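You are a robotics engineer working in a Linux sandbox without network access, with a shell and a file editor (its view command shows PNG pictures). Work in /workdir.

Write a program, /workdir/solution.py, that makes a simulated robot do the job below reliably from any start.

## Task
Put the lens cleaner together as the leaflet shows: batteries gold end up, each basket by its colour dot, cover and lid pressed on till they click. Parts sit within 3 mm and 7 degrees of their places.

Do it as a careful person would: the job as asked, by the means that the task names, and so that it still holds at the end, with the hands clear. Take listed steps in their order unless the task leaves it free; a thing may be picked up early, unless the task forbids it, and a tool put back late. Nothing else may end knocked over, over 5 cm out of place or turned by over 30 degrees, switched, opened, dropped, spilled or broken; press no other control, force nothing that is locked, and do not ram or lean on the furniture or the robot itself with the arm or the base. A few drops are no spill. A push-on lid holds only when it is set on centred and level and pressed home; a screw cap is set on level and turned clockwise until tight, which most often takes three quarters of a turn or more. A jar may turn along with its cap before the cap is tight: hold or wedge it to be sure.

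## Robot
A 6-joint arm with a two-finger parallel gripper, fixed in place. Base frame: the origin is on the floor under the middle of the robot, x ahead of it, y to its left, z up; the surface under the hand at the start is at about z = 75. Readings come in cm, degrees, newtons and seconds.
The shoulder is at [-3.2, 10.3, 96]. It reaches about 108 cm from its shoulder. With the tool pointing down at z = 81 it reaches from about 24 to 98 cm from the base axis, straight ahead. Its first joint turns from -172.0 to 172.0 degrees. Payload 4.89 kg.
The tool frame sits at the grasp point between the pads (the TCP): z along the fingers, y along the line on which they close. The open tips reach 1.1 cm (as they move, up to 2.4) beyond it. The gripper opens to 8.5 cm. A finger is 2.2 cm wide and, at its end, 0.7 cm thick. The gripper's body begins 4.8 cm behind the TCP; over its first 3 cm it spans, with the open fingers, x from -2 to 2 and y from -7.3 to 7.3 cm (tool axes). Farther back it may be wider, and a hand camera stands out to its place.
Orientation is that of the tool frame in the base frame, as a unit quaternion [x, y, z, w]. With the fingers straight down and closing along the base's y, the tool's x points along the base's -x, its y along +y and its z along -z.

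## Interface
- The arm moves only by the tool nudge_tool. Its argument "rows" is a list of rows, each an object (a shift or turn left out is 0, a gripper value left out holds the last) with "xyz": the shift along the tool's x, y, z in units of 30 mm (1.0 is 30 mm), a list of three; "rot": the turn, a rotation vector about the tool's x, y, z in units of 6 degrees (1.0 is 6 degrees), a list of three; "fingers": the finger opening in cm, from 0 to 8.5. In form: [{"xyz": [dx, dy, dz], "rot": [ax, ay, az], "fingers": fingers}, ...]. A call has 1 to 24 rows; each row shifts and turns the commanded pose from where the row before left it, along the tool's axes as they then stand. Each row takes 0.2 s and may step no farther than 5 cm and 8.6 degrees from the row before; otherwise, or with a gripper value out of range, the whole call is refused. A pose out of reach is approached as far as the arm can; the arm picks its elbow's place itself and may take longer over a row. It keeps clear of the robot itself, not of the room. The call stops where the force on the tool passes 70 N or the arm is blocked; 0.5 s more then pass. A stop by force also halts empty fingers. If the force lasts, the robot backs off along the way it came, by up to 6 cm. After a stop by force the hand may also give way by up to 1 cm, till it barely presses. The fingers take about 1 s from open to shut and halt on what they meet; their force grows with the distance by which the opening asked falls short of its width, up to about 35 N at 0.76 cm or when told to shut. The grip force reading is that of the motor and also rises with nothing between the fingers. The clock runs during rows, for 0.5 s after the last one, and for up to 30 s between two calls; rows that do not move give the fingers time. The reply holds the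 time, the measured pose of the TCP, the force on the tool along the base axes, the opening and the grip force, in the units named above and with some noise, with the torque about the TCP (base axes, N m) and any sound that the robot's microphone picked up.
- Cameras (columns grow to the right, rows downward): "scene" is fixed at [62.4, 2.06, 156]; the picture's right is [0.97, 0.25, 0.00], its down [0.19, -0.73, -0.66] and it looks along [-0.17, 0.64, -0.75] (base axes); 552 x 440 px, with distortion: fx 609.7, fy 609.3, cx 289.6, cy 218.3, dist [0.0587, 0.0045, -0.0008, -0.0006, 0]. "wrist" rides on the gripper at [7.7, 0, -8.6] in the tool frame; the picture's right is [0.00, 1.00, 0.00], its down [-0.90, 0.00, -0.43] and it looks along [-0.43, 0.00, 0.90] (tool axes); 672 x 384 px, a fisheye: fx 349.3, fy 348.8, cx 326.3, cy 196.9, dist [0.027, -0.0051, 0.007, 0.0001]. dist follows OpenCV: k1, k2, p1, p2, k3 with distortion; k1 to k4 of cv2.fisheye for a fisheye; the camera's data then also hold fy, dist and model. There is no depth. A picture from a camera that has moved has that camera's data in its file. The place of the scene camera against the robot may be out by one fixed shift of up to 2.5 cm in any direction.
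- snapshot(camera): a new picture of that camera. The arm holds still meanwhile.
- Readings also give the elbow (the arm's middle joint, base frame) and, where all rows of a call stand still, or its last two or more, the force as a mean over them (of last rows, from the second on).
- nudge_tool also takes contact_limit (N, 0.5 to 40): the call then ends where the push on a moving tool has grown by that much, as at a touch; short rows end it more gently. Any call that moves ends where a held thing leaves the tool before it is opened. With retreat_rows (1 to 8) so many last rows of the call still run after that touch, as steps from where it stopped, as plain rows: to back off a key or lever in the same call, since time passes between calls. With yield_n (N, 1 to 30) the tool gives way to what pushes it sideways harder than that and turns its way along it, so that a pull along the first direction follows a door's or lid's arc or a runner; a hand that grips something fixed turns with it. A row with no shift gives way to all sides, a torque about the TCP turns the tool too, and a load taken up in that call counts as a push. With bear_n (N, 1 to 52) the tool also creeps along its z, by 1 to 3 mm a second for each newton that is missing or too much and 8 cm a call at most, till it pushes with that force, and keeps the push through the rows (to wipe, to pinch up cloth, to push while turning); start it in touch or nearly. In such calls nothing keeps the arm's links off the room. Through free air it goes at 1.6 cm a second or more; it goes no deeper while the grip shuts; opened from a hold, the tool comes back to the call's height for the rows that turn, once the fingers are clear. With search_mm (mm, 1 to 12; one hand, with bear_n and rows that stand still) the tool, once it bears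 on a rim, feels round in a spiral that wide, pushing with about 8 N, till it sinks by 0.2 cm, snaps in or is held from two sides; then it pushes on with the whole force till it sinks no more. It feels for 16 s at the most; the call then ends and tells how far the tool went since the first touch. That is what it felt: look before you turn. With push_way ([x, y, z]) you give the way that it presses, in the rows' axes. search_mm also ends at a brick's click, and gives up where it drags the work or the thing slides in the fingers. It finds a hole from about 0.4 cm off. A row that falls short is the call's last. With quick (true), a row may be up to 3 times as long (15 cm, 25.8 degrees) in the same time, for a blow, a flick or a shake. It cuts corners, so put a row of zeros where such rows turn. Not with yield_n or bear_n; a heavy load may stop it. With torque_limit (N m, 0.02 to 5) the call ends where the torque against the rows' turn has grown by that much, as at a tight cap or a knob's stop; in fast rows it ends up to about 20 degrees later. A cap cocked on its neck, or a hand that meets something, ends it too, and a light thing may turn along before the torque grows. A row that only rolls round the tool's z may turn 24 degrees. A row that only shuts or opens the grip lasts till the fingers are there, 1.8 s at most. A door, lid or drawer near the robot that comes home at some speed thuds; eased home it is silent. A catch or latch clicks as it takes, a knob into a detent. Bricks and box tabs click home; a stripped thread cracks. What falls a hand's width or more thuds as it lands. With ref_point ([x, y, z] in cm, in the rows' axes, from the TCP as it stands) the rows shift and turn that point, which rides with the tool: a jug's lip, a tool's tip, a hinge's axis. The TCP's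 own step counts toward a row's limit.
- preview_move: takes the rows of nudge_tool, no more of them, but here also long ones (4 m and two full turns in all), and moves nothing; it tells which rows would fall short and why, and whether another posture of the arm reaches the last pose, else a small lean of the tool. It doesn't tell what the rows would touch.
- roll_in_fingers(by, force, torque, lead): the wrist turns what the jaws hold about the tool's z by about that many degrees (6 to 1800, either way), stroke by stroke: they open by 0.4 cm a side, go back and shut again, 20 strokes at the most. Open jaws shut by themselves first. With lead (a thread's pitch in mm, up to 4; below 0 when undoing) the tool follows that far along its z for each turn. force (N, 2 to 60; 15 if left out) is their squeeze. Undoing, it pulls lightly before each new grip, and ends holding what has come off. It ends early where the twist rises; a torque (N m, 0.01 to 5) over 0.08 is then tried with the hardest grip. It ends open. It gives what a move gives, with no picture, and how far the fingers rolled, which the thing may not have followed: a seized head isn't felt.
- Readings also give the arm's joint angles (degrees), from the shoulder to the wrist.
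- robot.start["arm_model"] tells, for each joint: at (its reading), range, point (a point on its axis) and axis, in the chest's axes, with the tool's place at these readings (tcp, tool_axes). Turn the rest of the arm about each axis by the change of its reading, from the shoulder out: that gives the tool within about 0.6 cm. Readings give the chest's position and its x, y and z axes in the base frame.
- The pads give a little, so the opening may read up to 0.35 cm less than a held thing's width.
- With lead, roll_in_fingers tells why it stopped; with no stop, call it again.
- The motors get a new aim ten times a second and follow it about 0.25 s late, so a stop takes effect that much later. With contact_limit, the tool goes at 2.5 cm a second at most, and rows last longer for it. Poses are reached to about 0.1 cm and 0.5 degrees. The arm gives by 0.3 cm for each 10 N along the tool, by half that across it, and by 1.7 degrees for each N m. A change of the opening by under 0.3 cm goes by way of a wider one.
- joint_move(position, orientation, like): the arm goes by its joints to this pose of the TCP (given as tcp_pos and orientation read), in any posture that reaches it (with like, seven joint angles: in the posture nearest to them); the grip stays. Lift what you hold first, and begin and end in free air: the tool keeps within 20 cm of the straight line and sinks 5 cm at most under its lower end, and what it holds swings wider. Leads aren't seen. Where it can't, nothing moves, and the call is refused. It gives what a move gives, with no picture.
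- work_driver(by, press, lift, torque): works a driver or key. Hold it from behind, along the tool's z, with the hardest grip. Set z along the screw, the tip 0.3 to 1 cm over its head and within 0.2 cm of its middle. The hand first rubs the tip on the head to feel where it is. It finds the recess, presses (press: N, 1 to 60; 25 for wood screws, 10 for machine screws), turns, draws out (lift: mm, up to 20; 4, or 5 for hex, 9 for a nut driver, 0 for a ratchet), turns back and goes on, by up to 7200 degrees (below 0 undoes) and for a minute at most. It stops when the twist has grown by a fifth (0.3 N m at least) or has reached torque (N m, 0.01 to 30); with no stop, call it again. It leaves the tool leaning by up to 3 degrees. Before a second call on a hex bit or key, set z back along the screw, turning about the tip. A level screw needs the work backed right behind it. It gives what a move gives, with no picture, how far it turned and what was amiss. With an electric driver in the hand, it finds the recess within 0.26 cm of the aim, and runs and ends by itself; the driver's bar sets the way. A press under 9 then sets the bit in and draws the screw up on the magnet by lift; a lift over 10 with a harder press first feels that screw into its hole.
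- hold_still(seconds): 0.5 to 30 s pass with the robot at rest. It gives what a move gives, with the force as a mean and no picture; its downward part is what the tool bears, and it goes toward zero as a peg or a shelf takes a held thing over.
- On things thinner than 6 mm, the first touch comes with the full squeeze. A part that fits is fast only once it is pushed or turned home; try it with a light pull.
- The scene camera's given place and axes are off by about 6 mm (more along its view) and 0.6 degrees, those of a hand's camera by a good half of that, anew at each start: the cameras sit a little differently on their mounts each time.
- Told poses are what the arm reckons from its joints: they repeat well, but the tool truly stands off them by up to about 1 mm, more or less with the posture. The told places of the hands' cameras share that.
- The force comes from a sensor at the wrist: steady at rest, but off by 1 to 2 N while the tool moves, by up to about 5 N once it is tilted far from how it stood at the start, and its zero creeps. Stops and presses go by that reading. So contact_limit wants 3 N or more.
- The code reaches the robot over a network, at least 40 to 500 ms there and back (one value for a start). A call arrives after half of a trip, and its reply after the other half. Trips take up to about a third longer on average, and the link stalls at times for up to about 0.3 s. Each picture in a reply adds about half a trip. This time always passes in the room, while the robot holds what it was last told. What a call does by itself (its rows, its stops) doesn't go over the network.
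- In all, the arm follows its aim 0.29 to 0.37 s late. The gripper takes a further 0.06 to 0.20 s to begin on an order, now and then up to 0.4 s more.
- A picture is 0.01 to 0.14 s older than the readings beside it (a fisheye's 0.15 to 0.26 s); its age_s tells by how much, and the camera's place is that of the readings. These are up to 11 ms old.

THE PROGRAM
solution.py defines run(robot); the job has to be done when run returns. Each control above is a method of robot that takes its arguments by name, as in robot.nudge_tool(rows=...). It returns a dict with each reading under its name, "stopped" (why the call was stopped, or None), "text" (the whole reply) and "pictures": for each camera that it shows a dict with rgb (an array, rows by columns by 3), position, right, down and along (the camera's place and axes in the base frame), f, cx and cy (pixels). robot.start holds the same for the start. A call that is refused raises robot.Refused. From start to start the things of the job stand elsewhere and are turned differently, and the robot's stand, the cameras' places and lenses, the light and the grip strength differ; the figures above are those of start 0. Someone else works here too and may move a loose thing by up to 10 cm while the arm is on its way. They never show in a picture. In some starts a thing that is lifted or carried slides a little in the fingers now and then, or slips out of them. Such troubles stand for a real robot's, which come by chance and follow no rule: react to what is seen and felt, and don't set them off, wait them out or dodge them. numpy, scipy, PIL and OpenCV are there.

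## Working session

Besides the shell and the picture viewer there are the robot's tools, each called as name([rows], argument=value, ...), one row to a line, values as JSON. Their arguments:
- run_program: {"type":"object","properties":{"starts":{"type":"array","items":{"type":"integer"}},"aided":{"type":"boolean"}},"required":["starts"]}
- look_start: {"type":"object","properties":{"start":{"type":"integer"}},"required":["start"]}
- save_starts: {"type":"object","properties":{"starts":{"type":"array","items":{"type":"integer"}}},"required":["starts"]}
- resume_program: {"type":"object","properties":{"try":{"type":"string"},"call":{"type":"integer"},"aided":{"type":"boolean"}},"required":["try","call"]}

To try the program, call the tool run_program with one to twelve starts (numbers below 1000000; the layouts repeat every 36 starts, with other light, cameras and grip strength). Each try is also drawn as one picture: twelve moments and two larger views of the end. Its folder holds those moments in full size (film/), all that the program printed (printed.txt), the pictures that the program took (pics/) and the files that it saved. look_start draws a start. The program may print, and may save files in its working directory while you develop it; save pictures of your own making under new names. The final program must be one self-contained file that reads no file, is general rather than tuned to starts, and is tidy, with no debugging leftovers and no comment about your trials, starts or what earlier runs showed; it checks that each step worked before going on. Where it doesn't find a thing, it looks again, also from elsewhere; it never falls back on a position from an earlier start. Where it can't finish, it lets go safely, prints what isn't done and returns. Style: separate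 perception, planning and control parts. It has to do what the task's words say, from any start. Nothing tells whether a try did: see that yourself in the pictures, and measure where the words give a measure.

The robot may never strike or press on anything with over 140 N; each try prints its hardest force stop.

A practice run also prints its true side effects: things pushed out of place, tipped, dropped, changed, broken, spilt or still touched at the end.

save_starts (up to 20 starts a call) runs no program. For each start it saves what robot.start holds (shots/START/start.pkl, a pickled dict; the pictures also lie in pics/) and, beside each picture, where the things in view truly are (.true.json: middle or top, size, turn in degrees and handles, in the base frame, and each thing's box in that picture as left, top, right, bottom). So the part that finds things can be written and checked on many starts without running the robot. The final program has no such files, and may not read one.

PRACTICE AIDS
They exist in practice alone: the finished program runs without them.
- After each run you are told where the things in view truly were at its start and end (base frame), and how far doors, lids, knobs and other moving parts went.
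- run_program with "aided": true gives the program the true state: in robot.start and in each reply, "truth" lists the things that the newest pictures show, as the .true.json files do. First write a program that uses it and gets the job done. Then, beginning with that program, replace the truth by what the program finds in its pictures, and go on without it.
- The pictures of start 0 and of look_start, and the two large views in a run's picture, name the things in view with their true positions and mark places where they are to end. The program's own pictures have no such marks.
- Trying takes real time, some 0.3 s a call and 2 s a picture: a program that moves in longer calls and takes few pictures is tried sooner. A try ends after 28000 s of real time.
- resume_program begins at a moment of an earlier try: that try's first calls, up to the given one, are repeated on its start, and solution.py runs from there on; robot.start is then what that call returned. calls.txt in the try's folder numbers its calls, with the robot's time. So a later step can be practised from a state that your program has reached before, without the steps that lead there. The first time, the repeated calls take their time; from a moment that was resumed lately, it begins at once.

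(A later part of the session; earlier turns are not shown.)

View /workdir/dev/m1.png

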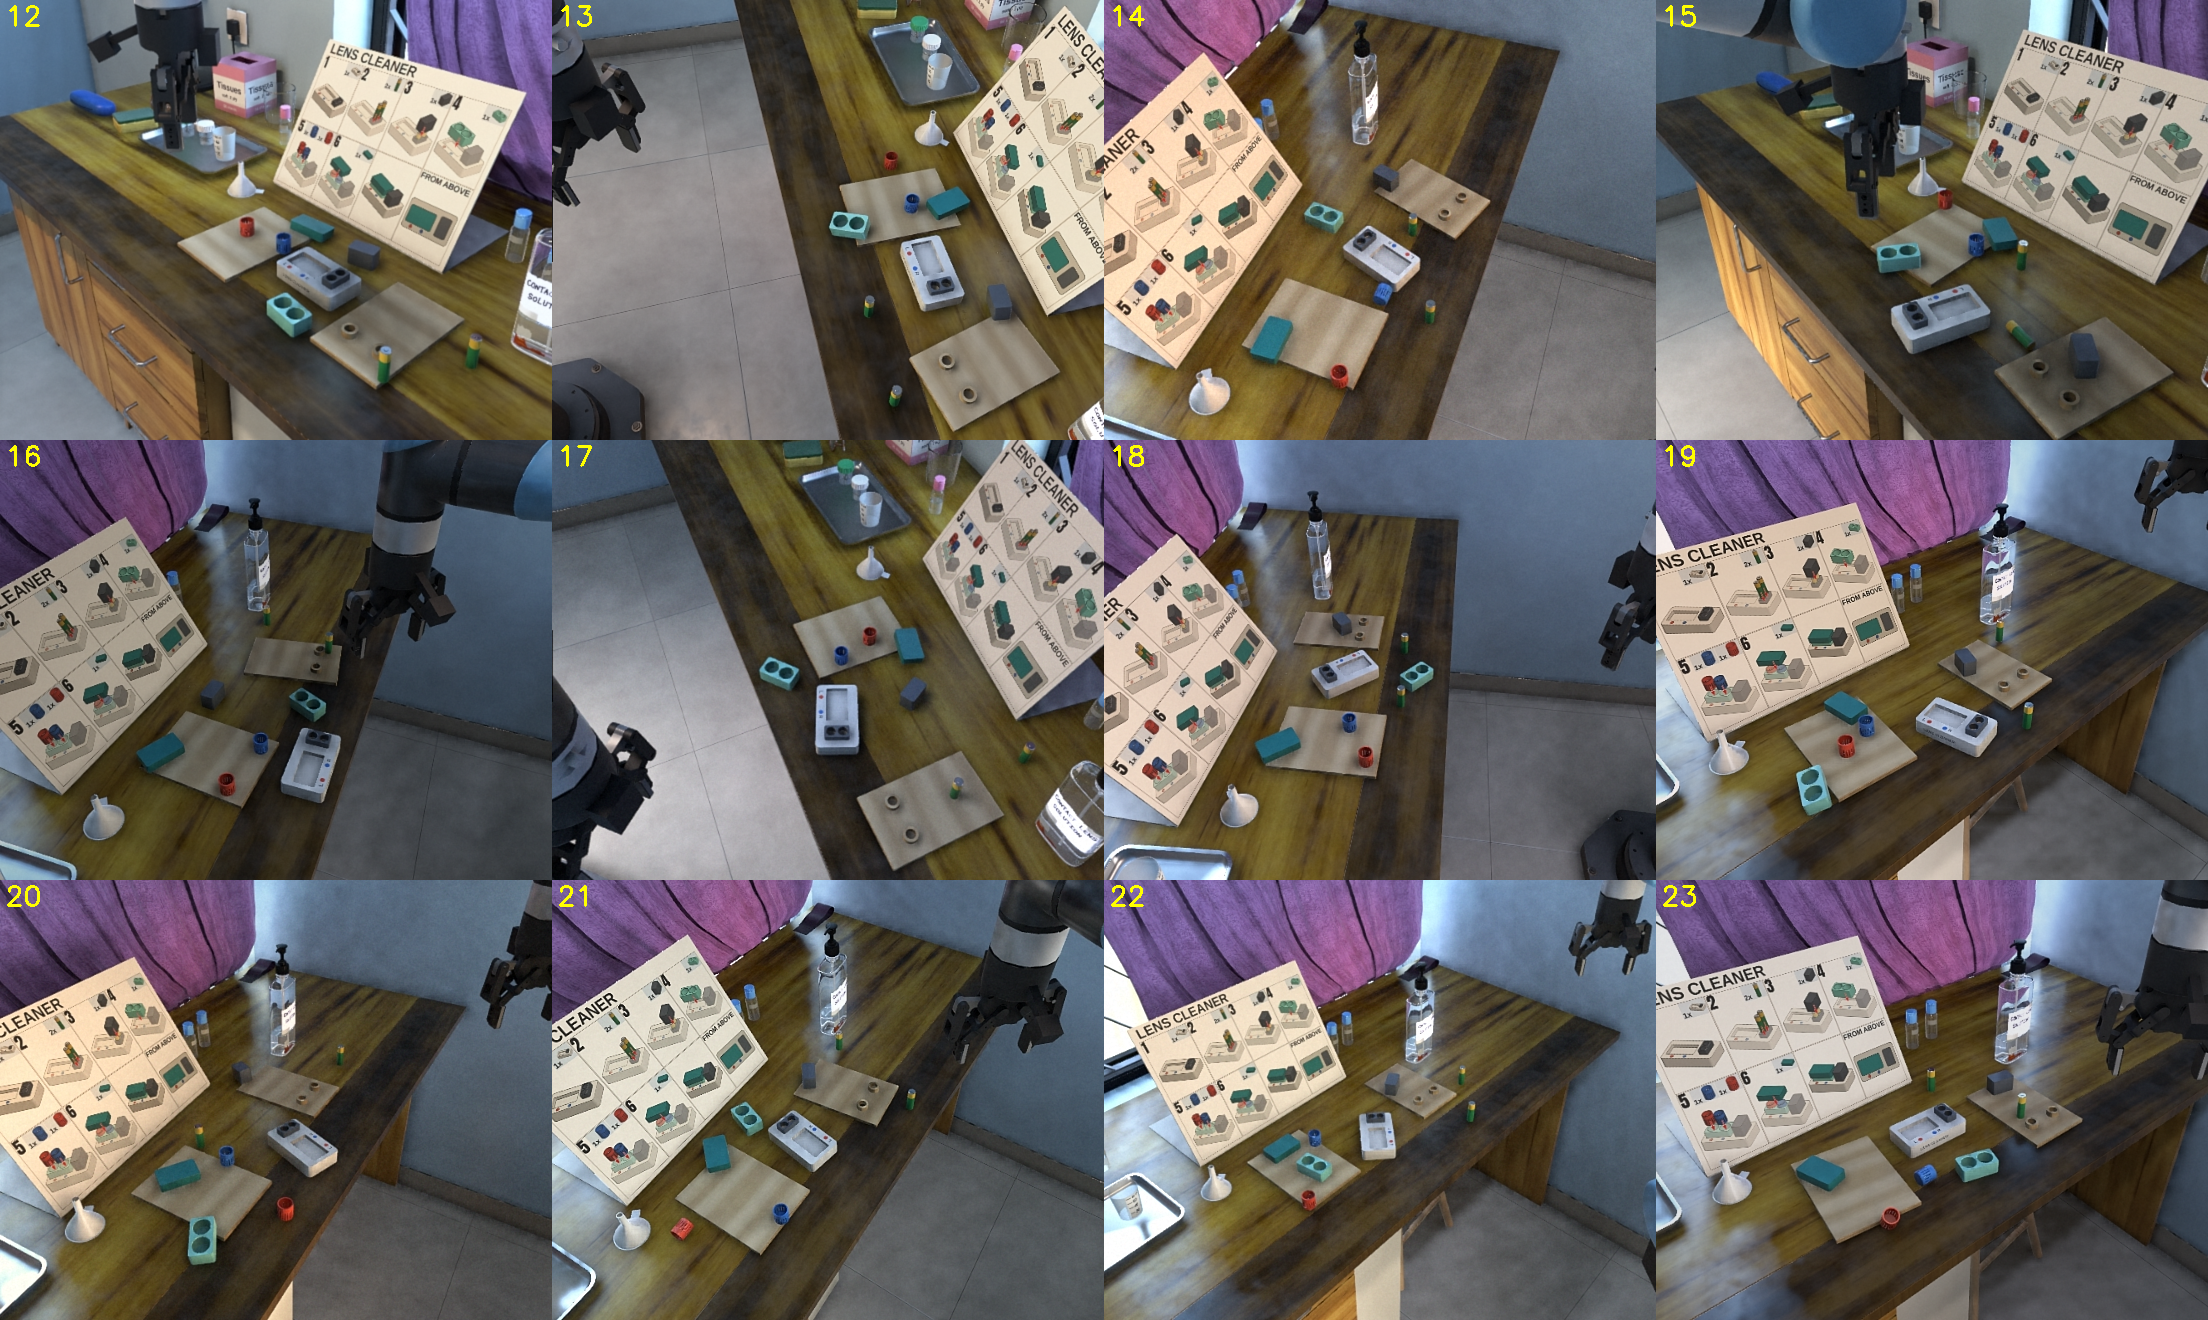

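View /workdir/dev/m2.png

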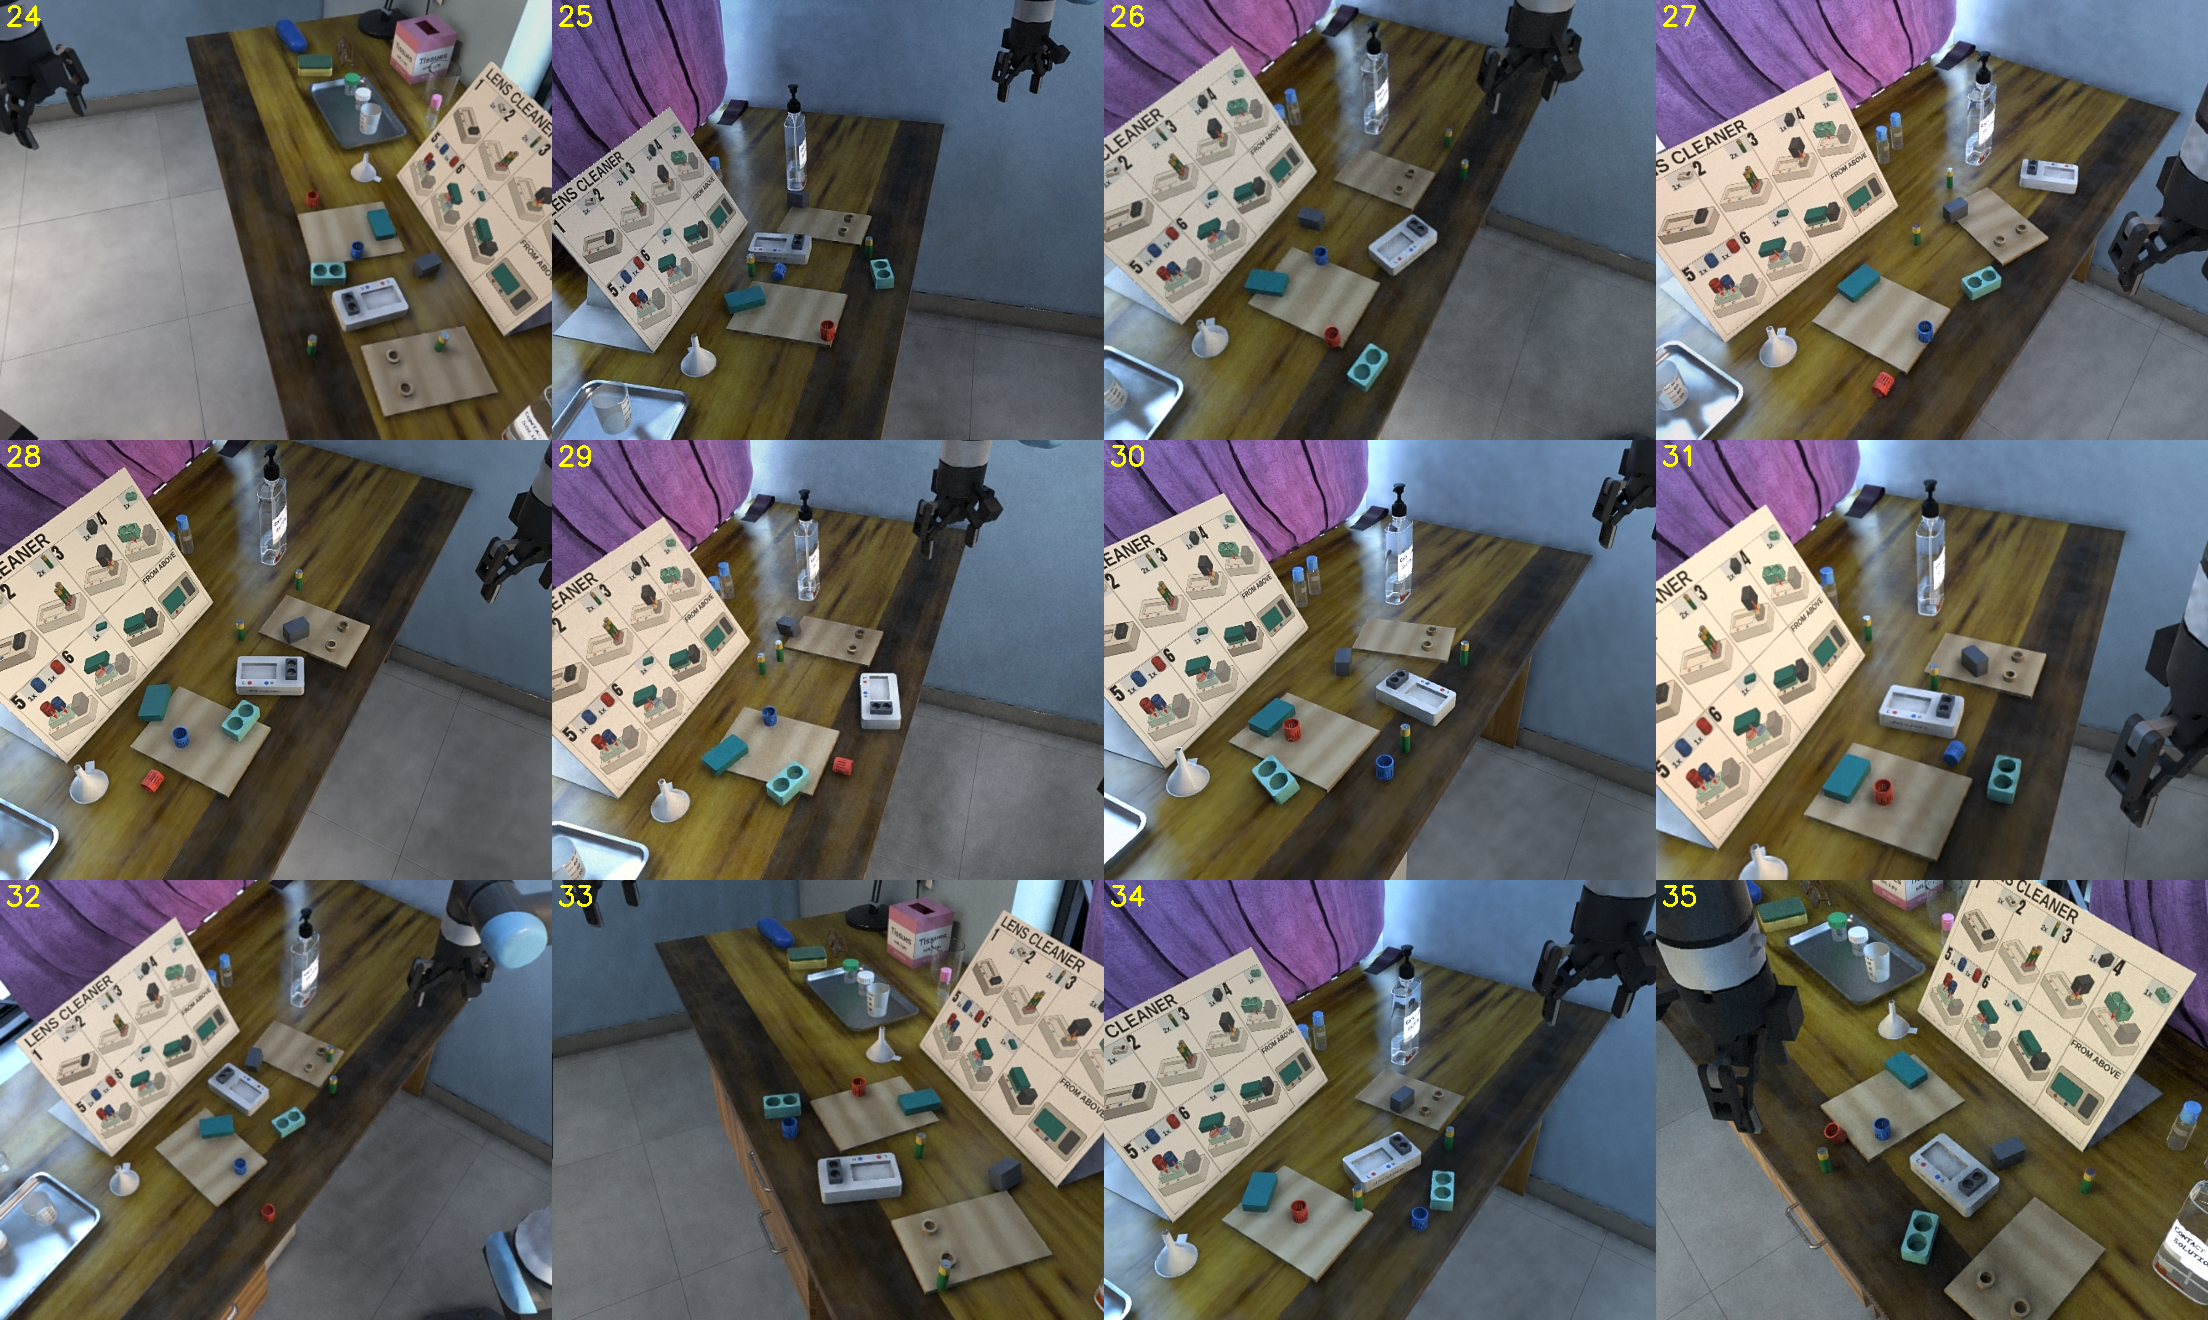

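```bash
cd /workdir && cat > dev/basic.py <<'E'
import numpy as np, pickle, time
from scipy.spatial.transform import Rotation as Rot
def down(yaw,tilt=0):
    return (Rot.from_euler('z',yaw,degrees=True)*Rot.from_euler('y',180-tilt,degrees=True)).as_matrix()
class A:
    def __init__(s,robot):
        s.r=robot; s.last=robot.start; s.log=[]
    @property
    def p(s): return np.array(s.last['tcp_pos'],float)
    @property
    def R(s): return Rot.from_quat(s.last['orientation']).as_matrix()
    def go(s,p,R=None,fingers=None,step=4.5,**k):
        R=s.R if R is None else R
        p=np.array(p,float)
        p0,R0=s.p,s.R
        rv=Rot.from_matrix(R0.T@R).as_rotvec(degrees=True)
        n=int(max(1,np.ceil(np.linalg.norm(p-p0)/step),np.ceil(np.linalg.norm(rv)/8)))
        rows=[];Rc=R0
        for i in range(n):
            row={'xyz':list(Rc.T@(p-p0)/n/3),'rot':list(rv/n/6)}
            if fingers is not None: row['fingers']=fingers
            rows.append(row);Rc=Rc@Rot.from_rotvec(rv/n,degrees=True).as_matrix()
        for i in range(0,n,24):
            s.last=s.r.nudge_tool(rows=rows[i:i+24],**k)
        print('go',np.round(p,2),'err',np.round(s.p-p,3),np.round(Rot.from_matrix(s.R.T@R).as_rotvec(degrees=True),2),s.last['stopped'],s.last['force'],s.last['gripper_width'],s.last['time_s'])
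    def snap(s,tag,cam='wrist'):
        r=s.r.snapshot(camera=cam); r['tag']=tag; r['last']=s.last if 'pictures' not in s.last or not s.last['pictures'] else {k:v for k,v in s.last.items() if k!='pictures'}; s.log.append(r); return r
    def view(s,pt,yaw,d,tilt=0,tag='',off=0):
        R=down(yaw,tilt)
        p=np.array(pt)-R@(np.array([7.7,0,-8.6])+d*np.array([-0.43,0,0.903]))
        s.go(p,R); return s.snap(tag)
    def save(s): pickle.dump(s.log,open('log.pkl','wb'))
E
cat dev/basic.py > solution.py; cat >> solution.py <<'E'
def run(robot):
    a=A(robot)
    print(robot.start.get('truth'))
    print([m for m in dir(robot) if not m.startswith('_')])
    a.go([45,50,105],down(45)); print({k:v for k,v in a.last.items() if k!='pictures'}, a.last.get('pictures',{}).keys())
    r=a.snap('over'); print({k:v for k,v in r.items() if k!='pictures'},{k:v for k,v in r['pictures']['wrist'].items() if k!='rgb'})
    for dy in (-11,0,11):
        a.go([60-dy*.707,62+dy*.707,98],down(45,25)); a.snap('leaf')
    a.go([45,50,100],down(45))
    H=[49.9,49.3,78]
    for yaw in (32,122,-58):
        a.view(H,yaw,17,tag='H')
        a.view(H,yaw,16,-25,tag='H')
    a.go([45,50,95],down(45))
    a.view([33.5,66,77],81,16.5,tag='tank')
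    a.view([33.5,66,77],81,16,-25,tag='tank')
    a.view([42,65,77],100,16.5,tag='baskets')
    a.view([42,65,77],100,16,-25,tag='baskets')
    a.view([53,70,77],45,19,tag='lid')
    a.view([73,52,77],45,19,tag='cov')
    a.go([45,50,95],down(45))
    for w in (6,4,2,0):
        a.last=robot.nudge_tool(rows=[{'fingers':w}]); print(a.last['text']); a.snap('w%d'%w)
    a.snap('scene','scene')
    a.save()
E
```

```text
(no output)
```

run_program(starts=[0], aided=true)

```text
start 0: the program ran to its end; ended at 53 s after 44 calls; force stops 0; side effects: none; picture: runs/004_start0/film.png
truly, at the start (base frame, cm): lens cleaner housing middle [49.9, 49.3, 77.0], turned 32.0 degrees; green battery middle [55.6, 66.6, 77.5], turned -50.0 degrees; green battery middle [70.9, 58.5, 77.5], turned -150.0 degrees; rinsing tank middle [33.5, 66.0, 77.0], turned 81.0 degrees; red lens basket middle [39.9, 64.0, 77.2], turned -11.0 degrees; blue lens basket middle [45.5, 66.2, 77.2], turned -42.0 degrees; battery cover middle [75.5, 47.3, 77.2], turned 115.0 degrees; tank lid middle [50.1, 75.4, 76.5], turned -73.0 degrees; first lens cleaner parts board middle [42.9, 68.5, 75.4], turned -42.0 degrees; second lens cleaner parts board middle [64.9, 44.7, 75.9], turned -43.0 degrees
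truly, at the end (base frame, cm): lens cleaner housing middle [49.9, 49.3, 77.0], turned 32.0 degrees; green battery middle [55.6, 66.6, 77.5], turned -50.0 degrees; green battery middle [70.9, 58.5, 77.5], turned -150.0 degrees; rinsing tank middle [33.5, 66.0, 77.0], turned 81.0 degrees; red lens basket middle [39.9, 64.0, 77.2], turned -11.0 degrees; blue lens basket middle [45.5, 66.2, 77.2], turned -42.0 degrees; battery cover middle [75.5, 47.3, 77.2], turned 115.0 degrees; tank lid middle [50.1, 75.4, 76.5], turned -73.0 degrees; first lens cleaner parts board middle [42.9, 68.5, 75.4], turned -42.0 degrees; second lens cleaner parts board middle [64.9, 44.7, 75.9], turned -43.0 degrees; lens cleaner leaflet middle [63.8, 84.9, 88.3], turned -49.0 degrees; screw pump middle [85.2, 43.3, 86.5], turned -38.0 degrees; pump head middle [85.0, 43.4, 99.8], slid to -0.0 (shut 0.0, open 1.3); funnel middle [40.3, 86.9, 78.1], turned -5.0 degrees; lens solution bottle middle [85.2, 43.3, 85.6], turned -38.0 degrees
truly, parts that move: pump head slides from 0 (shut) to 13 (open) mm: -0 at the start, -0 to -0 on the way, -0 at the end; blue flip lid turns from 0 (shut) to 150 (open) degrees: -0 at the start, -0 to -0 on the way, -0 at the end; blue flip lid turns from 0 (shut) to 150 (open) degrees: -0 at the start, -0 to -0 on the way, -0 at the end; blue flip lid turns from 0 (shut) to 150 (open) degrees: -0 at the start, -0 to -0 on the way, -0 at the end
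0.005  0.062 -0.049] [0.01 0.16 0.24] None [0.2, -0.8, -0.2] 8.51 31.3
go [34.   69.18 81.95] err [ 0.037 -0.065  0.016] [-0.26  0.04  0.06] None [0.1, -0.4, -0.2] 8.51 33.2
go [41.89 65.6  83.3 ] err [-0.005  0.054 -0.029] [-0.09  0.07 -0.02] None [-0.3, -0.2, -0.3] 8.51 35.0
go [41.44 68.17 81.95] err [-0.012 -0.046  0.026] [ 0.28  0.09 -0.3 ] None [0.4, -0.3, -0.5] 8.51 36.9
go [52.67 69.67 85.56] err [ 0.042  0.022 -0.057] [-0.23 -0.34  0.03] None [0.1, -0.5, 0.2] 8.51 39.6
go [72.67 51.67 85.56] err [-0.008  0.122 -0.077] [0.11 0.04 0.13] None [-0.4, -0.2, -0.1] 8.51 42.7
go [45. 50. 95.] err [ 0.1  -0.13 -0.06] [0.11 0.04 0.13] None [-0.4, 0.1, 0.3] 8.51 46.0
time_s: 47.4
tcp_pos: [45.1, 49.87, 94.94]
orientation: [-0.384, 0.924, 0.001, 0.0]
force: [-0.4, -0.1, 0.6]
mean force: [-0.19, -0.04, 0.21]
ft_torque: [0.01, -0.06, -0.01]
gripper_width: 6.04
gripper_force: 0.1
joint angles: [39.6, 22.4, 0.0, 92.0, 114.5, 89.9, -5.5]
elbow: [18.01, 10.9, 135.31]
joints allow a turn about the tool's z of: [180.0, -170.0]
chest position: [-0.0, -0.01, 95.99]
chest axes: [[1.0, 0.0, 0.0], [0.0, 1.0, 0.0], [0.0, 0.0, 1.0]]
time_s: 49.0
tcp_pos: [45.1, 49.87, 94.94]
orientation: [-0.384, 0.924, 0.001, 0.0]
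force: [-0.1, 0.0, 0.2]
mean force: [-0.11, -0.05, 0.27]
ft_torque: [-0.02, -0.02, 0.0]
gripper_width: 4.03
gripper_force: 0.0
joint angles: [39.6, 22.4, 0.0, 92.0, 114.5, 89.9, -5.5]
elbow: [18.01, 10.9, 135.31]
joints allow a turn about the tool's z of: [180.0, -170.0]
chest position: [-0.0, -0.01, 95.99]
chest axes: [[1.0, 0.0, 0.0], [0.0, 1.0, 0.0], [0.0, 0.0, 1.0]]
time_s: 50.7
tcp_pos: [45.1, 49.87, 94.94]
orientation: [-0.384, 0.924, 0.001, 0.0]
force: [0.1, 0.3, 0.0]
mean force: [-0.17, 0.06, 0.21]
ft_torque: [-0.06, 0.01, 0.0]
gripper_width: 2.05
gripper_force: 0.1
joint angles: [39.6, 22.4, 0.0, 92.0, 114.5, 89.9, -5.5]
elbow: [18.01, 10.9, 135.31]
joints allow a turn about the tool's z of: [180.0, -170.0]
chest position: [-0.0, -0.01, 95.99]
chest axes: [[1.0, 0.0, 0.0], [0.0, 1.0, 0.0], [0.0, 0.0, 1.0]]
time_s: 52.4
tcp_pos: [45.1, 49.87, 94.94]
orientation: [-0.384, 0.924, 0.001, 0.0]
force: [0.0, 0.1, 0.3]
mean force: [-0.14, -0.01, 0.3]
ft_torque: [-0.03, 0.01, -0.01]
gripper_width: 0.0
gripper_force: 26.0
joint angles: [39.6, 22.4, 0.0, 92.0, 114.5, 89.9, -5.5]
elbow: [18.01, 10.9, 135.31]
joints allow a turn about the tool's z of: [180.0, -170.0]
chest position: [-0.0, -0.01, 95.99]
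chest axes: [[1.0, 0.0, 0.0], [0.0, 1.0, 0.0], [0.0, 0.0, 1.0]]
```

```bash
cd /workdir/runs/004_start0 && ls . pics film | head -100 | tr '\n' ' '; head -22 printed.txt | cut -c1-2500; head -5 calls.txt
```

```text
.: calls.txt film film.png log.pkl pics printed.txt solution.py  film: 00_0s.png 01_6s.png 02_11s.png 03_17s.png 04_22s.png 05_29s.png 06_29s.png 07_35s.png 08_43s.png 09_49s.png 10_53s.png 11_53s.png  pics: 000_scene.json 000_scene.png 000_wrist.json 000_wrist.png 002_wrist.json 002_wrist.png 004_wrist.json 004_wrist.png 007_wrist.json 007_wrist.png 009_wrist.json 009_wrist.png 013_wrist.json 013_wrist.png 015_wrist.json 015_wrist.png 018_wrist.json 018_wrist.png 020_wrist.json 020_wrist.png 023_wrist.json 023_wrist.png 025_wrist.json 025_wrist.png 029_wrist.json 029_wrist.png 031_wrist.json 031_wrist.png 034_wrist.json 034_wrist.png 036_wrist.json 036_wrist.png 038_wrist.json 038_wrist.png 041_wrist.json 041_wrist.png 044_wrist.json 044_wrist.png 047_wrist.json 047_wrist.png 049_wrist.json 049_wrist.png 051_wrist.json 051_wrist.png 052_scene.json 052_scene.png [{'name': 'lens cleaner housing', 'centre': [49.9, 49.3, 77.0], 'size': [12.2, 7.0, 4.0], 'yaw': 32.0, 'tilt': 0, 'foot_top_z': [75.0, 79.0]}, {'name': 'green battery', 'centre': [55.6, 66.6, 77.5], 'size': [1.4, 1.4, 5.0], 'yaw': -50.0, 'tilt': 0, 'foot_top_z': [75.0, 80.0]}, {'name': 'green battery', 'centre': [70.9, 58.5, 77.5], 'size': [1.4, 1.4, 5.0], 'yaw': -150.0, 'tilt': 0, 'foot_top_z': [75.0, 80.0]}, {'name': 'rinsing tank', 'centre': [33.5, 66.0, 77.0], 'size': [6.4, 3.6, 2.4], 'yaw': 81.0, 'tilt': 0, 'foot_top_z': [75.8, 78.2]}, {'name': 'red lens basket', 'centre': [39.9, 64.0, 77.2], 'size': [2.5, 2.5, 2.8], 'yaw': -11.0, 'tilt': 0, 'foot_top_z': [75.8, 78.6]}, {'name': 'blue lens basket',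 'centre': [45.5, 66.2, 77.2], 'size': [2.5, 2.5, 2.8], 'yaw': -42.0, 'tilt': 0, 'foot_top_z': [75.8, 78.6]}, {'name': 'battery cover', 'centre': [75.5, 47.3, 77.2], 'size': [2.8, 4.7, 3.2], 'yaw': 115.0, 'tilt': 14, 'foot_top_z': [75.0, 79.3]}, {'name': 'tank lid', 'centre': [50.1, 75.4, 76.5], 'size': [6.9, 4.1, 1.7], 'yaw': -73.0, 'tilt': 12, 'foot_top_z': [75.0, 78.1]}, {'name': 'first lens cleaner parts board', 'centre': [42.9, 68.5, 75.4], 'size': [14.0, 19.0, 0.8], 'yaw': -42.0, 'tilt': 0, 'foot_top_z': [75.0, 75.8]}, {'name': 'second lens cleaner parts board', 'centre': [64.9, 44.7, 75.9], 'size': [12.0, 19.0, 1.8], 'yaw': -43.0, 'tilt': 0, 'foot_top_z': [75.0, 76.8]}]
['Refused', 'start']
go [ 45.  50. 105.] err [-0.03 -0.05  0.01] [0.21 0.09 0.18] None [-0.2, 0.2, 0.0] 8.51 2.0
{'stopped': None, 'text': "time_s: 2.0\ntcp_pos: [44.97, 49.95, 105.01]\norientation: [-0.384, 0.923, 0.002, 0.0]\nforce: [-0.2, 0.2, 0.0]\nft_torque: [-0.03, -0.03, -0.01]\ngripper_width: 8.51\ngripper_force: 0.0\njoint angles: [39.7, 18.3, 0.0, 82.2, 100.5, 89.8, -5.5]\nelbow: [15.8, 9.11, 136.39]\njoints allow a turn about the tool's z of: [180.0, -170.0]\nchest position: [-0.0, -0.01, 95.99]\nchest axes: [[1.0, 0.0, 0.0], [0.0, 1.0, 0.0], [0.0, 0.0, 1.0]]", 'time_s': 2.0, 'tcp_pos': [44.97, 49.95, 105.01], 'orientation': [-0.384, 0.923, 0.002, 0.0], 'force': [-0.2, 0.2, 0.0], 'ft_torque': [-0.03, -0.03, -0.01], 'gripper_width': 8.51, 'gripper_force': 0.0, 'joint angles': [39.7, 18.3, 0.0, 82.2, 100.5, 89.8, -5.5], 'elbow': [15.8, 9.11, 136.39], "joints allow a turn about the tool's z of": [180.0, -170.0], 'chest position': [-0.0, -0.01, 95.99], 'chest axes': [[1.0, 0.0, 0.0], [0.0, 1.0, 0.0], [0.0, 0.0, 1.0]], 'truth': [{'name': 'lens cleaner housing', 'centre': [49.9, 49.3, 77.0], 'size':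 [12.2, 7.0, 4.0], 'yaw': 32.0, 'tilt': 0, 'foot_top_z': [75.0, 79.0]}, {'name': 'green battery', 'centre': [55.6, 66.6, 77.5], 'size': [1.4, 1.4, 5.0], 'yaw': -50.0, 'tilt': 0, 'foot_top_z': [75.0, 80.0]}, {'name': 'green battery', 'centre': [70.9, 58.5, 77.5], 'size': [1.4, 1.4, 5.0], 'yaw': -150.0, 'tilt': 0, 'foot_top_z': [75.0, 80.0]}, {'name': 'rinsing tank', 'centre': [33.5, 66.0, 77.0], 'size': [6.4, 3.6, 2.4], 'yaw': 81.0, 'tilt': 0, 'foot_top_z': [75.8, 78.2]}, {'name': 'red lens basket', 'centre': [39.9, 64.0, 77.2], 'size': [2.5, 2.5, 2.8], 'yaw': -11.0, 'tilt': 0, 'foot_top_z': [75.8, 78.6]}, {'name': 'blue lens basket', 'centre': [45.5, 66.2, 77.2], 'size': [2.5, 2.5, 2.8], 'yaw': -42.0, 'tilt': 0, 'foot_top_z': [75.8, 78.6]}, {'name': 'battery cover', 'centre': [75.5, 47.3, 77.2], 'size': [2.8, 4.7, 3.2], 'yaw': 115.0, 'tilt': 14, 'foot_top_z': [75.0, 79.3]}, {'name': 'tank lid', 'centre': [50.1, 75.4, 76.5], 'size': [6.9, 4.1, 1.7], 'yaw': -73.0, 'tilt': 12, 'foot_top_z': [75.0, 78.1]}, {'name': 'first lens cleaner parts board', 'centre': [42.9, 68.5, 75.4], 'size': [14.0, 19.0, 0.8], 'yaw': -42.0, 'tilt': 0, 'foot_top_z': [75.0, 75.8]}, {'name': 'second lens cleaner parts board', 'centre': [64.9, 44.7, 75.9], 'size': [12.0, 19.0, 1.8], 'yaw': -43.0, 'tilt': 0, 'foot_top_z': [75.0, 76.8]}, {'name': 'screw pump', 'centre': [85.2, 43.3, 86.5], 'size': [3.1, 3.1, 21.6], 'yaw': -38.0, 'tilt': 0, 'foot_top_z': [75.7, 97.3]}, {'name': 'lens cleaner leaflet',
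{'stopped': None, 'text': 'taken', 'taken': '', 'truth': [{'name': 'lens cleaner housing', 'centre': [49.9, 49.3, 77.0], 'size': [12.2, 7.0, 4.0], 'yaw': 32.0, 'tilt': 0, 'foot_top_z': [75.0, 79.0]}, {'name': 'green battery', 'centre': [55.6, 66.6, 77.5], 'size': [1.4, 1.4, 5.0], 'yaw': -50.0, 'tilt': 0, 'foot_top_z': [75.0, 80.0]}, {'name': 'green battery', 'centre': [70.9, 58.5, 77.5], 'size': [1.4, 1.4, 5.0], 'yaw': -150.0, 'tilt': 0, 'foot_top_z': [75.0, 80.0]}, {'name': 'rinsing tank', 'centre': [33.5, 66.0, 77.0], 'size': [6.4, 3.6, 2.4], 'yaw': 81.0, 'tilt': 0, 'foot_top_z': [75.8, 78.2]}, {'name': 'red lens basket', 'centre': [39.9, 64.0, 77.2], 'size': [2.5, 2.5, 2.8], 'yaw': -11.0, 'tilt': 0, 'foot_top_z': [75.8, 78.6]}, {'name': 'blue lens basket', 'centre': [45.5, 66.2, 77.2], 'size': [2.5, 2.5, 2.8], 'yaw': -42.0, 'tilt': 0, 'foot_top_z': [75.8, 78.6]}, {'name': 'battery cover', 'centre': [75.5, 47.3, 77.2], 'size': [2.8, 4.7, 3.2], 'yaw': 115.0, 'tilt': 14, 'foot_top_z': [75.0, 79.3]}, {'name': 'tank lid', 'centre': [50.1, 75.4, 76.5], 'size': [6.9, 4.1, 1.7], 'yaw': -73.0, 'tilt': 12, 'foot_top_z': [75.0, 78.1]}, {'name': 'first lens cleaner parts board', 'centre': [42.9, 68.5, 75.4], 'size': [14.0, 19.0, 0.8], 'yaw': -42.0, 'tilt': 0, 'foot_top_z': [75.0, 75.8]}, {'name': 'second lens cleaner parts board', 'centre': [64.9, 44.7, 75.9], 'size': [12.0, 19.0, 1.8], 'yaw': -43.0, 'tilt': 0, 'foot_top_z': [75.0, 76.8]}, {'name': 'pump head', 'centre': [85.0, 43.4, 99.8], 'moves': 'slides', 'axis': [0.0, 0.0, -1.0], 'now': -0.0, 'shut_open': [0.0, 1.3]}, {'name': 'screw pump', 'centre': [85.2, 43.3, 86.5], 'size': [3.1, 3.1, 21.6], 'yaw': -38.0, 'tilt': 0, 'foot_top_z': [75.7, 97.3]}, {'name': 'lens cleaner leaflet', 'centre': [63.8, 84.9, 88.3], 'size': [42.0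, 19.3, 26.5], 'yaw': -49.0, 'tilt': 0, 'foot_top_z': [75.0, 101.5]}], 'tag': 'over', 'last': {'stopped': None, 'text': "time_s: 2.0\ntcp_pos: [44.97, 49.95, 105.01]\norientation: [-0.384, 0.923, 0.002, 0.0]\nforce: [-0.2, 0.2, 0.0]\nft_torque: [-0.03, -0.03, -0.01]\ngripper_width: 8.51\ngripper_force: 0.0\njoint angles: [39.7, 18.3, 0.0, 82.2, 100.5, 89.8, -5.5]\nelbow: [15.8, 9.11, 136.39]\njoints allow a turn about the tool's z of: [180.0, -170.0]\nchest position: [-0.0, -0.01, 95.99]\nchest axes: [[1.0, 0.0, 0.0], [0.0, 1.0, 0.0], [0.0, 0.0, 1.0]]", 'time_s': 2.0, 'tcp_pos': [44.97, 49.95, 105.01], 'orientation': [-0.384, 0.923, 0.002, 0.0], 'force': [-0.2, 0.2, 0.0], 'ft_torque': [-0.03
go [67.78 54.22 98.  ] err [ 0.043 -0.123 -0.03 ] [-0.09 -0.4  -0.09] None [-1.1, -0.2, -0.3] 8.51 4.3
go [60. 62. 98.] err [-0.03  0.11 -0.05] [-0.44  0.2   0.03] None [-0.9, 0.2, 0.2] 8.51 5.9
go [52.22 69.78 98.  ] err [ 0.017 -0.027  0.09 ] [ 0.22 -0.01 -0.27] None [-0.5, -0.1, 0.3] 8.51 7.8
go [ 45.  50. 100.] err [0.08 0.   0.  ] [0.17 0.19 0.28] None [0.0, -0.6, -0.1] 8.51 9.8
go [50.23 49.51 84.75] err [ 0.009 -0.127 -0.021] [-0.22 -0.06 -0.2 ] None [0.0, -0.3, 0.2] 8.51 11.4
go [52.63 51.   82.95] err [-0.016  0.036 -0.044] [ 0.08 -0.09  0.13] None [0.3, -0.5, -0.2] 8.51 13.4
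go [49.69 49.63 84.75] err [ 0.087 -0.041  0.109] [-0.06 -0.1   0.1 ] None [0.3, 0.0, -0.1] 8.51 16.9
go [48.2  52.03 82.95] err [-0.006  0.054  0.006] [-0.19 -0.12 -0.  ] None [0.4, -0.5, -0.9] 8.51 18.8
go [50.11 48.97 84.75] err [-0.927  1.531 -0.941] [ 18.54   0.12 -84.43] None [-0.3, -0.2, -0.2] 8.51 22.4
go [51.6  46.57 82.95] err [-2.564  4.036  0.846] [ 36.66  20.14 -79.04] None [-0.4, -0.3, -0.3] 8.51 23.7
go [45. 50. 95.] err [ 0.04 -0.1   0.1 ] [ 0.04 -0.11  0.03] None [0.2, -0.3, -0.2] 8.51 29.2
go [33.59 66.6  83.3 ] err [-0.005  0.062 -0.049] [0.01 0.16 0.24] None [0.2, -0.8, -0.2] 8.51 31.3
go [34.   69.18 81.95] err [ 0.037 -0.065  0.016] [-0.26  0.04  0.06] None [0.1, -0.4, -0.2] 8.51 33.2
go [41.89 65.6  83.3 ] err [-0.005  0.054 -0.029] [-0.09  0.07 -0.02] None [-0.3, -0.2, -0.3] 8.51 35.0
go [41.44 68.17 81.95] err [-0.012 -0.046  0.026] [ 0.28  0.09 -0.3 ] None [0.4, -0.3, -0.5] 8.51 36.9
go [52.67 69.67 85.56] err [ 0.042  0.022 -0.057] [-0.23 -0.34  0.03] None [0.1, -0.5, 0.2] 8.51 39.6
go [72.67 51.67 85.56] err [-0.008  0.122 -0.077] [0.11 0.04 0.13] None [-0.4, -0.2, -0.1] 8.51 42.7
1 2.0 s nudge_tool
2 2.2 s snapshot
3 4.3 s nudge_tool
4 4.5 s snapshot
5 5.9 s nudge_tool
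```

```bash
cd /workdir && cat > dev/mm.py <<'E'
import sys,cv2,numpy as np
# mm.py out cols scale [crop x0,y0,x1,y1] files
out,cols,sc=sys.argv[1],int(sys.argv[2]),float(sys.argv[3]); fs=sys.argv[4:]
crop=None
if ',' in fs[0]: crop=list(map(int,fs[0].split(','))); fs=fs[1:]
ims=[]
for f in fs:
    im=cv2.imread(f)
    if crop: im=im[crop[1]:crop[3],crop[0]:crop[2]]
    im=cv2.resize(im,None,fx=sc,fy=sc,interpolation=cv2.INTER_CUBIC if sc>1 else cv2.INTER_AREA)
    cv2.putText(im,f.split('/')[-1][:-4],(3,14),0,0.5,(0,255,255),1); ims.append(im)
h=max(i.shape[0] for i in ims);w=max(i.shape[1] for i in ims)
ims=[cv2.copyMakeBorder(i,0,h-i.shape[0],0,w-i.shape[1],0) for i in ims]
while len(ims)%cols: ims.append(ims[0]*0)
cv2.imwrite(out,np.vstack([np.hstack(ims[i:i+cols]) for i in range(0,len(ims),cols)]))
E
P=runs/004_start0/pics; python3 dev/mm.py dev/a.png 1 2.5 $P/007_wrist.png;  python3 dev/mm.py dev/b.png 2 2.5 150,50,500,340 $P/0{13,15,18,20}_wrist.png
```

```text
(no output)
```

View /workdir/dev/a.png

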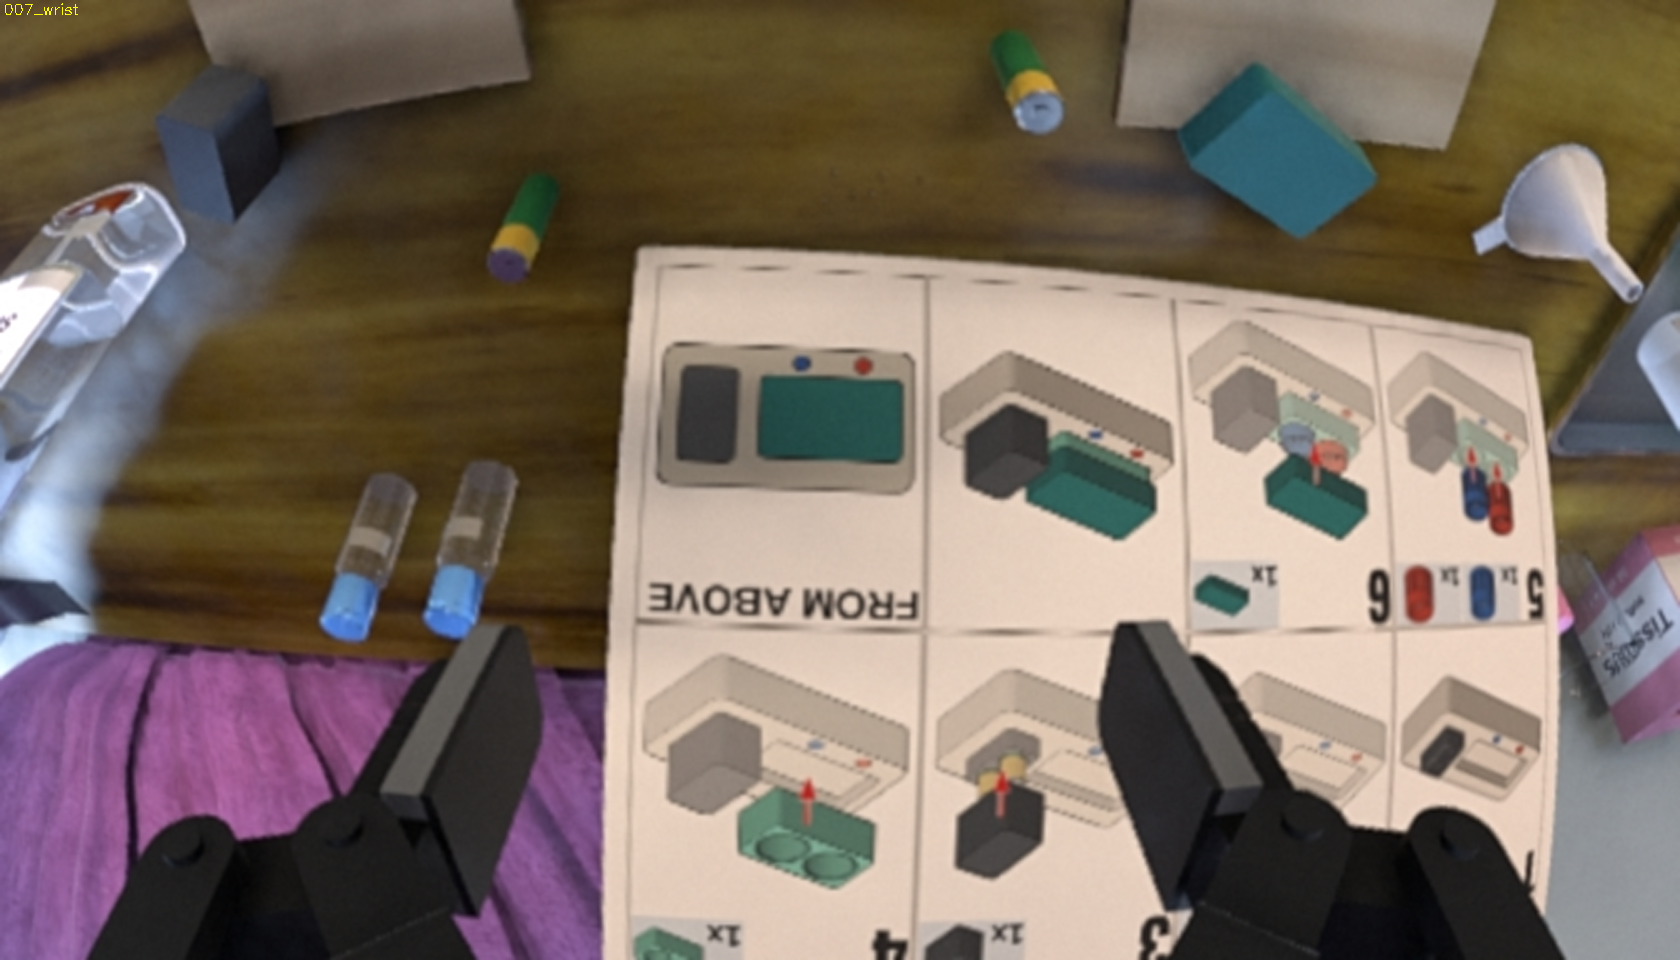

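View /workdir/dev/b.png

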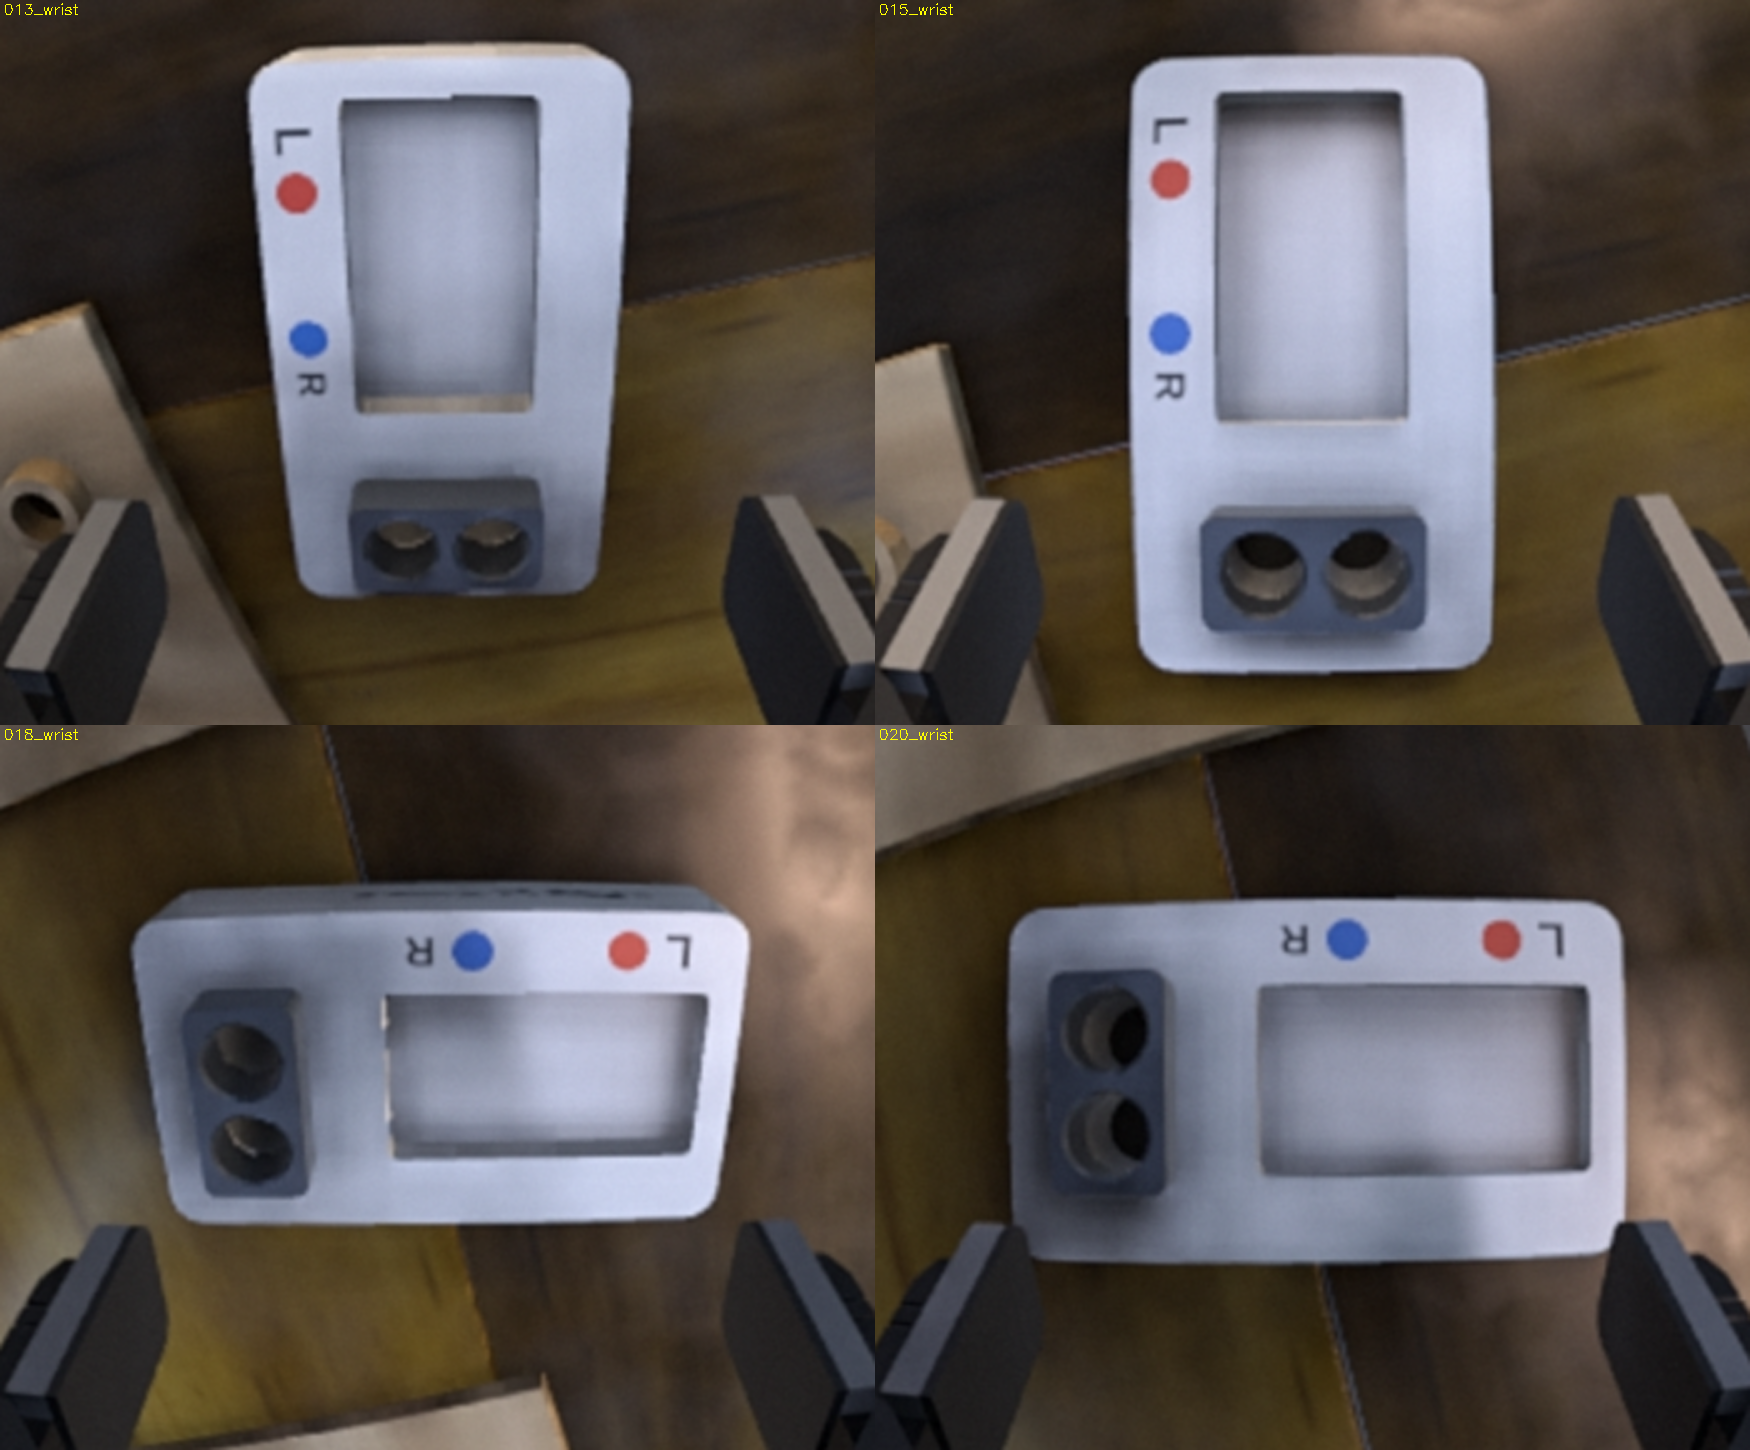

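```bash
cd /workdir; P=runs/004_start0/pics; python3 dev/mm.py dev/a.png 2 2 120,80,540,330 $P/0{29,31,34,36,38,41}_wrist.png;  python3 dev/mm.py dev/b.png 2 1.3 $P/0{44,47,49,51}_wrist.png
```

```text
(no output)
```

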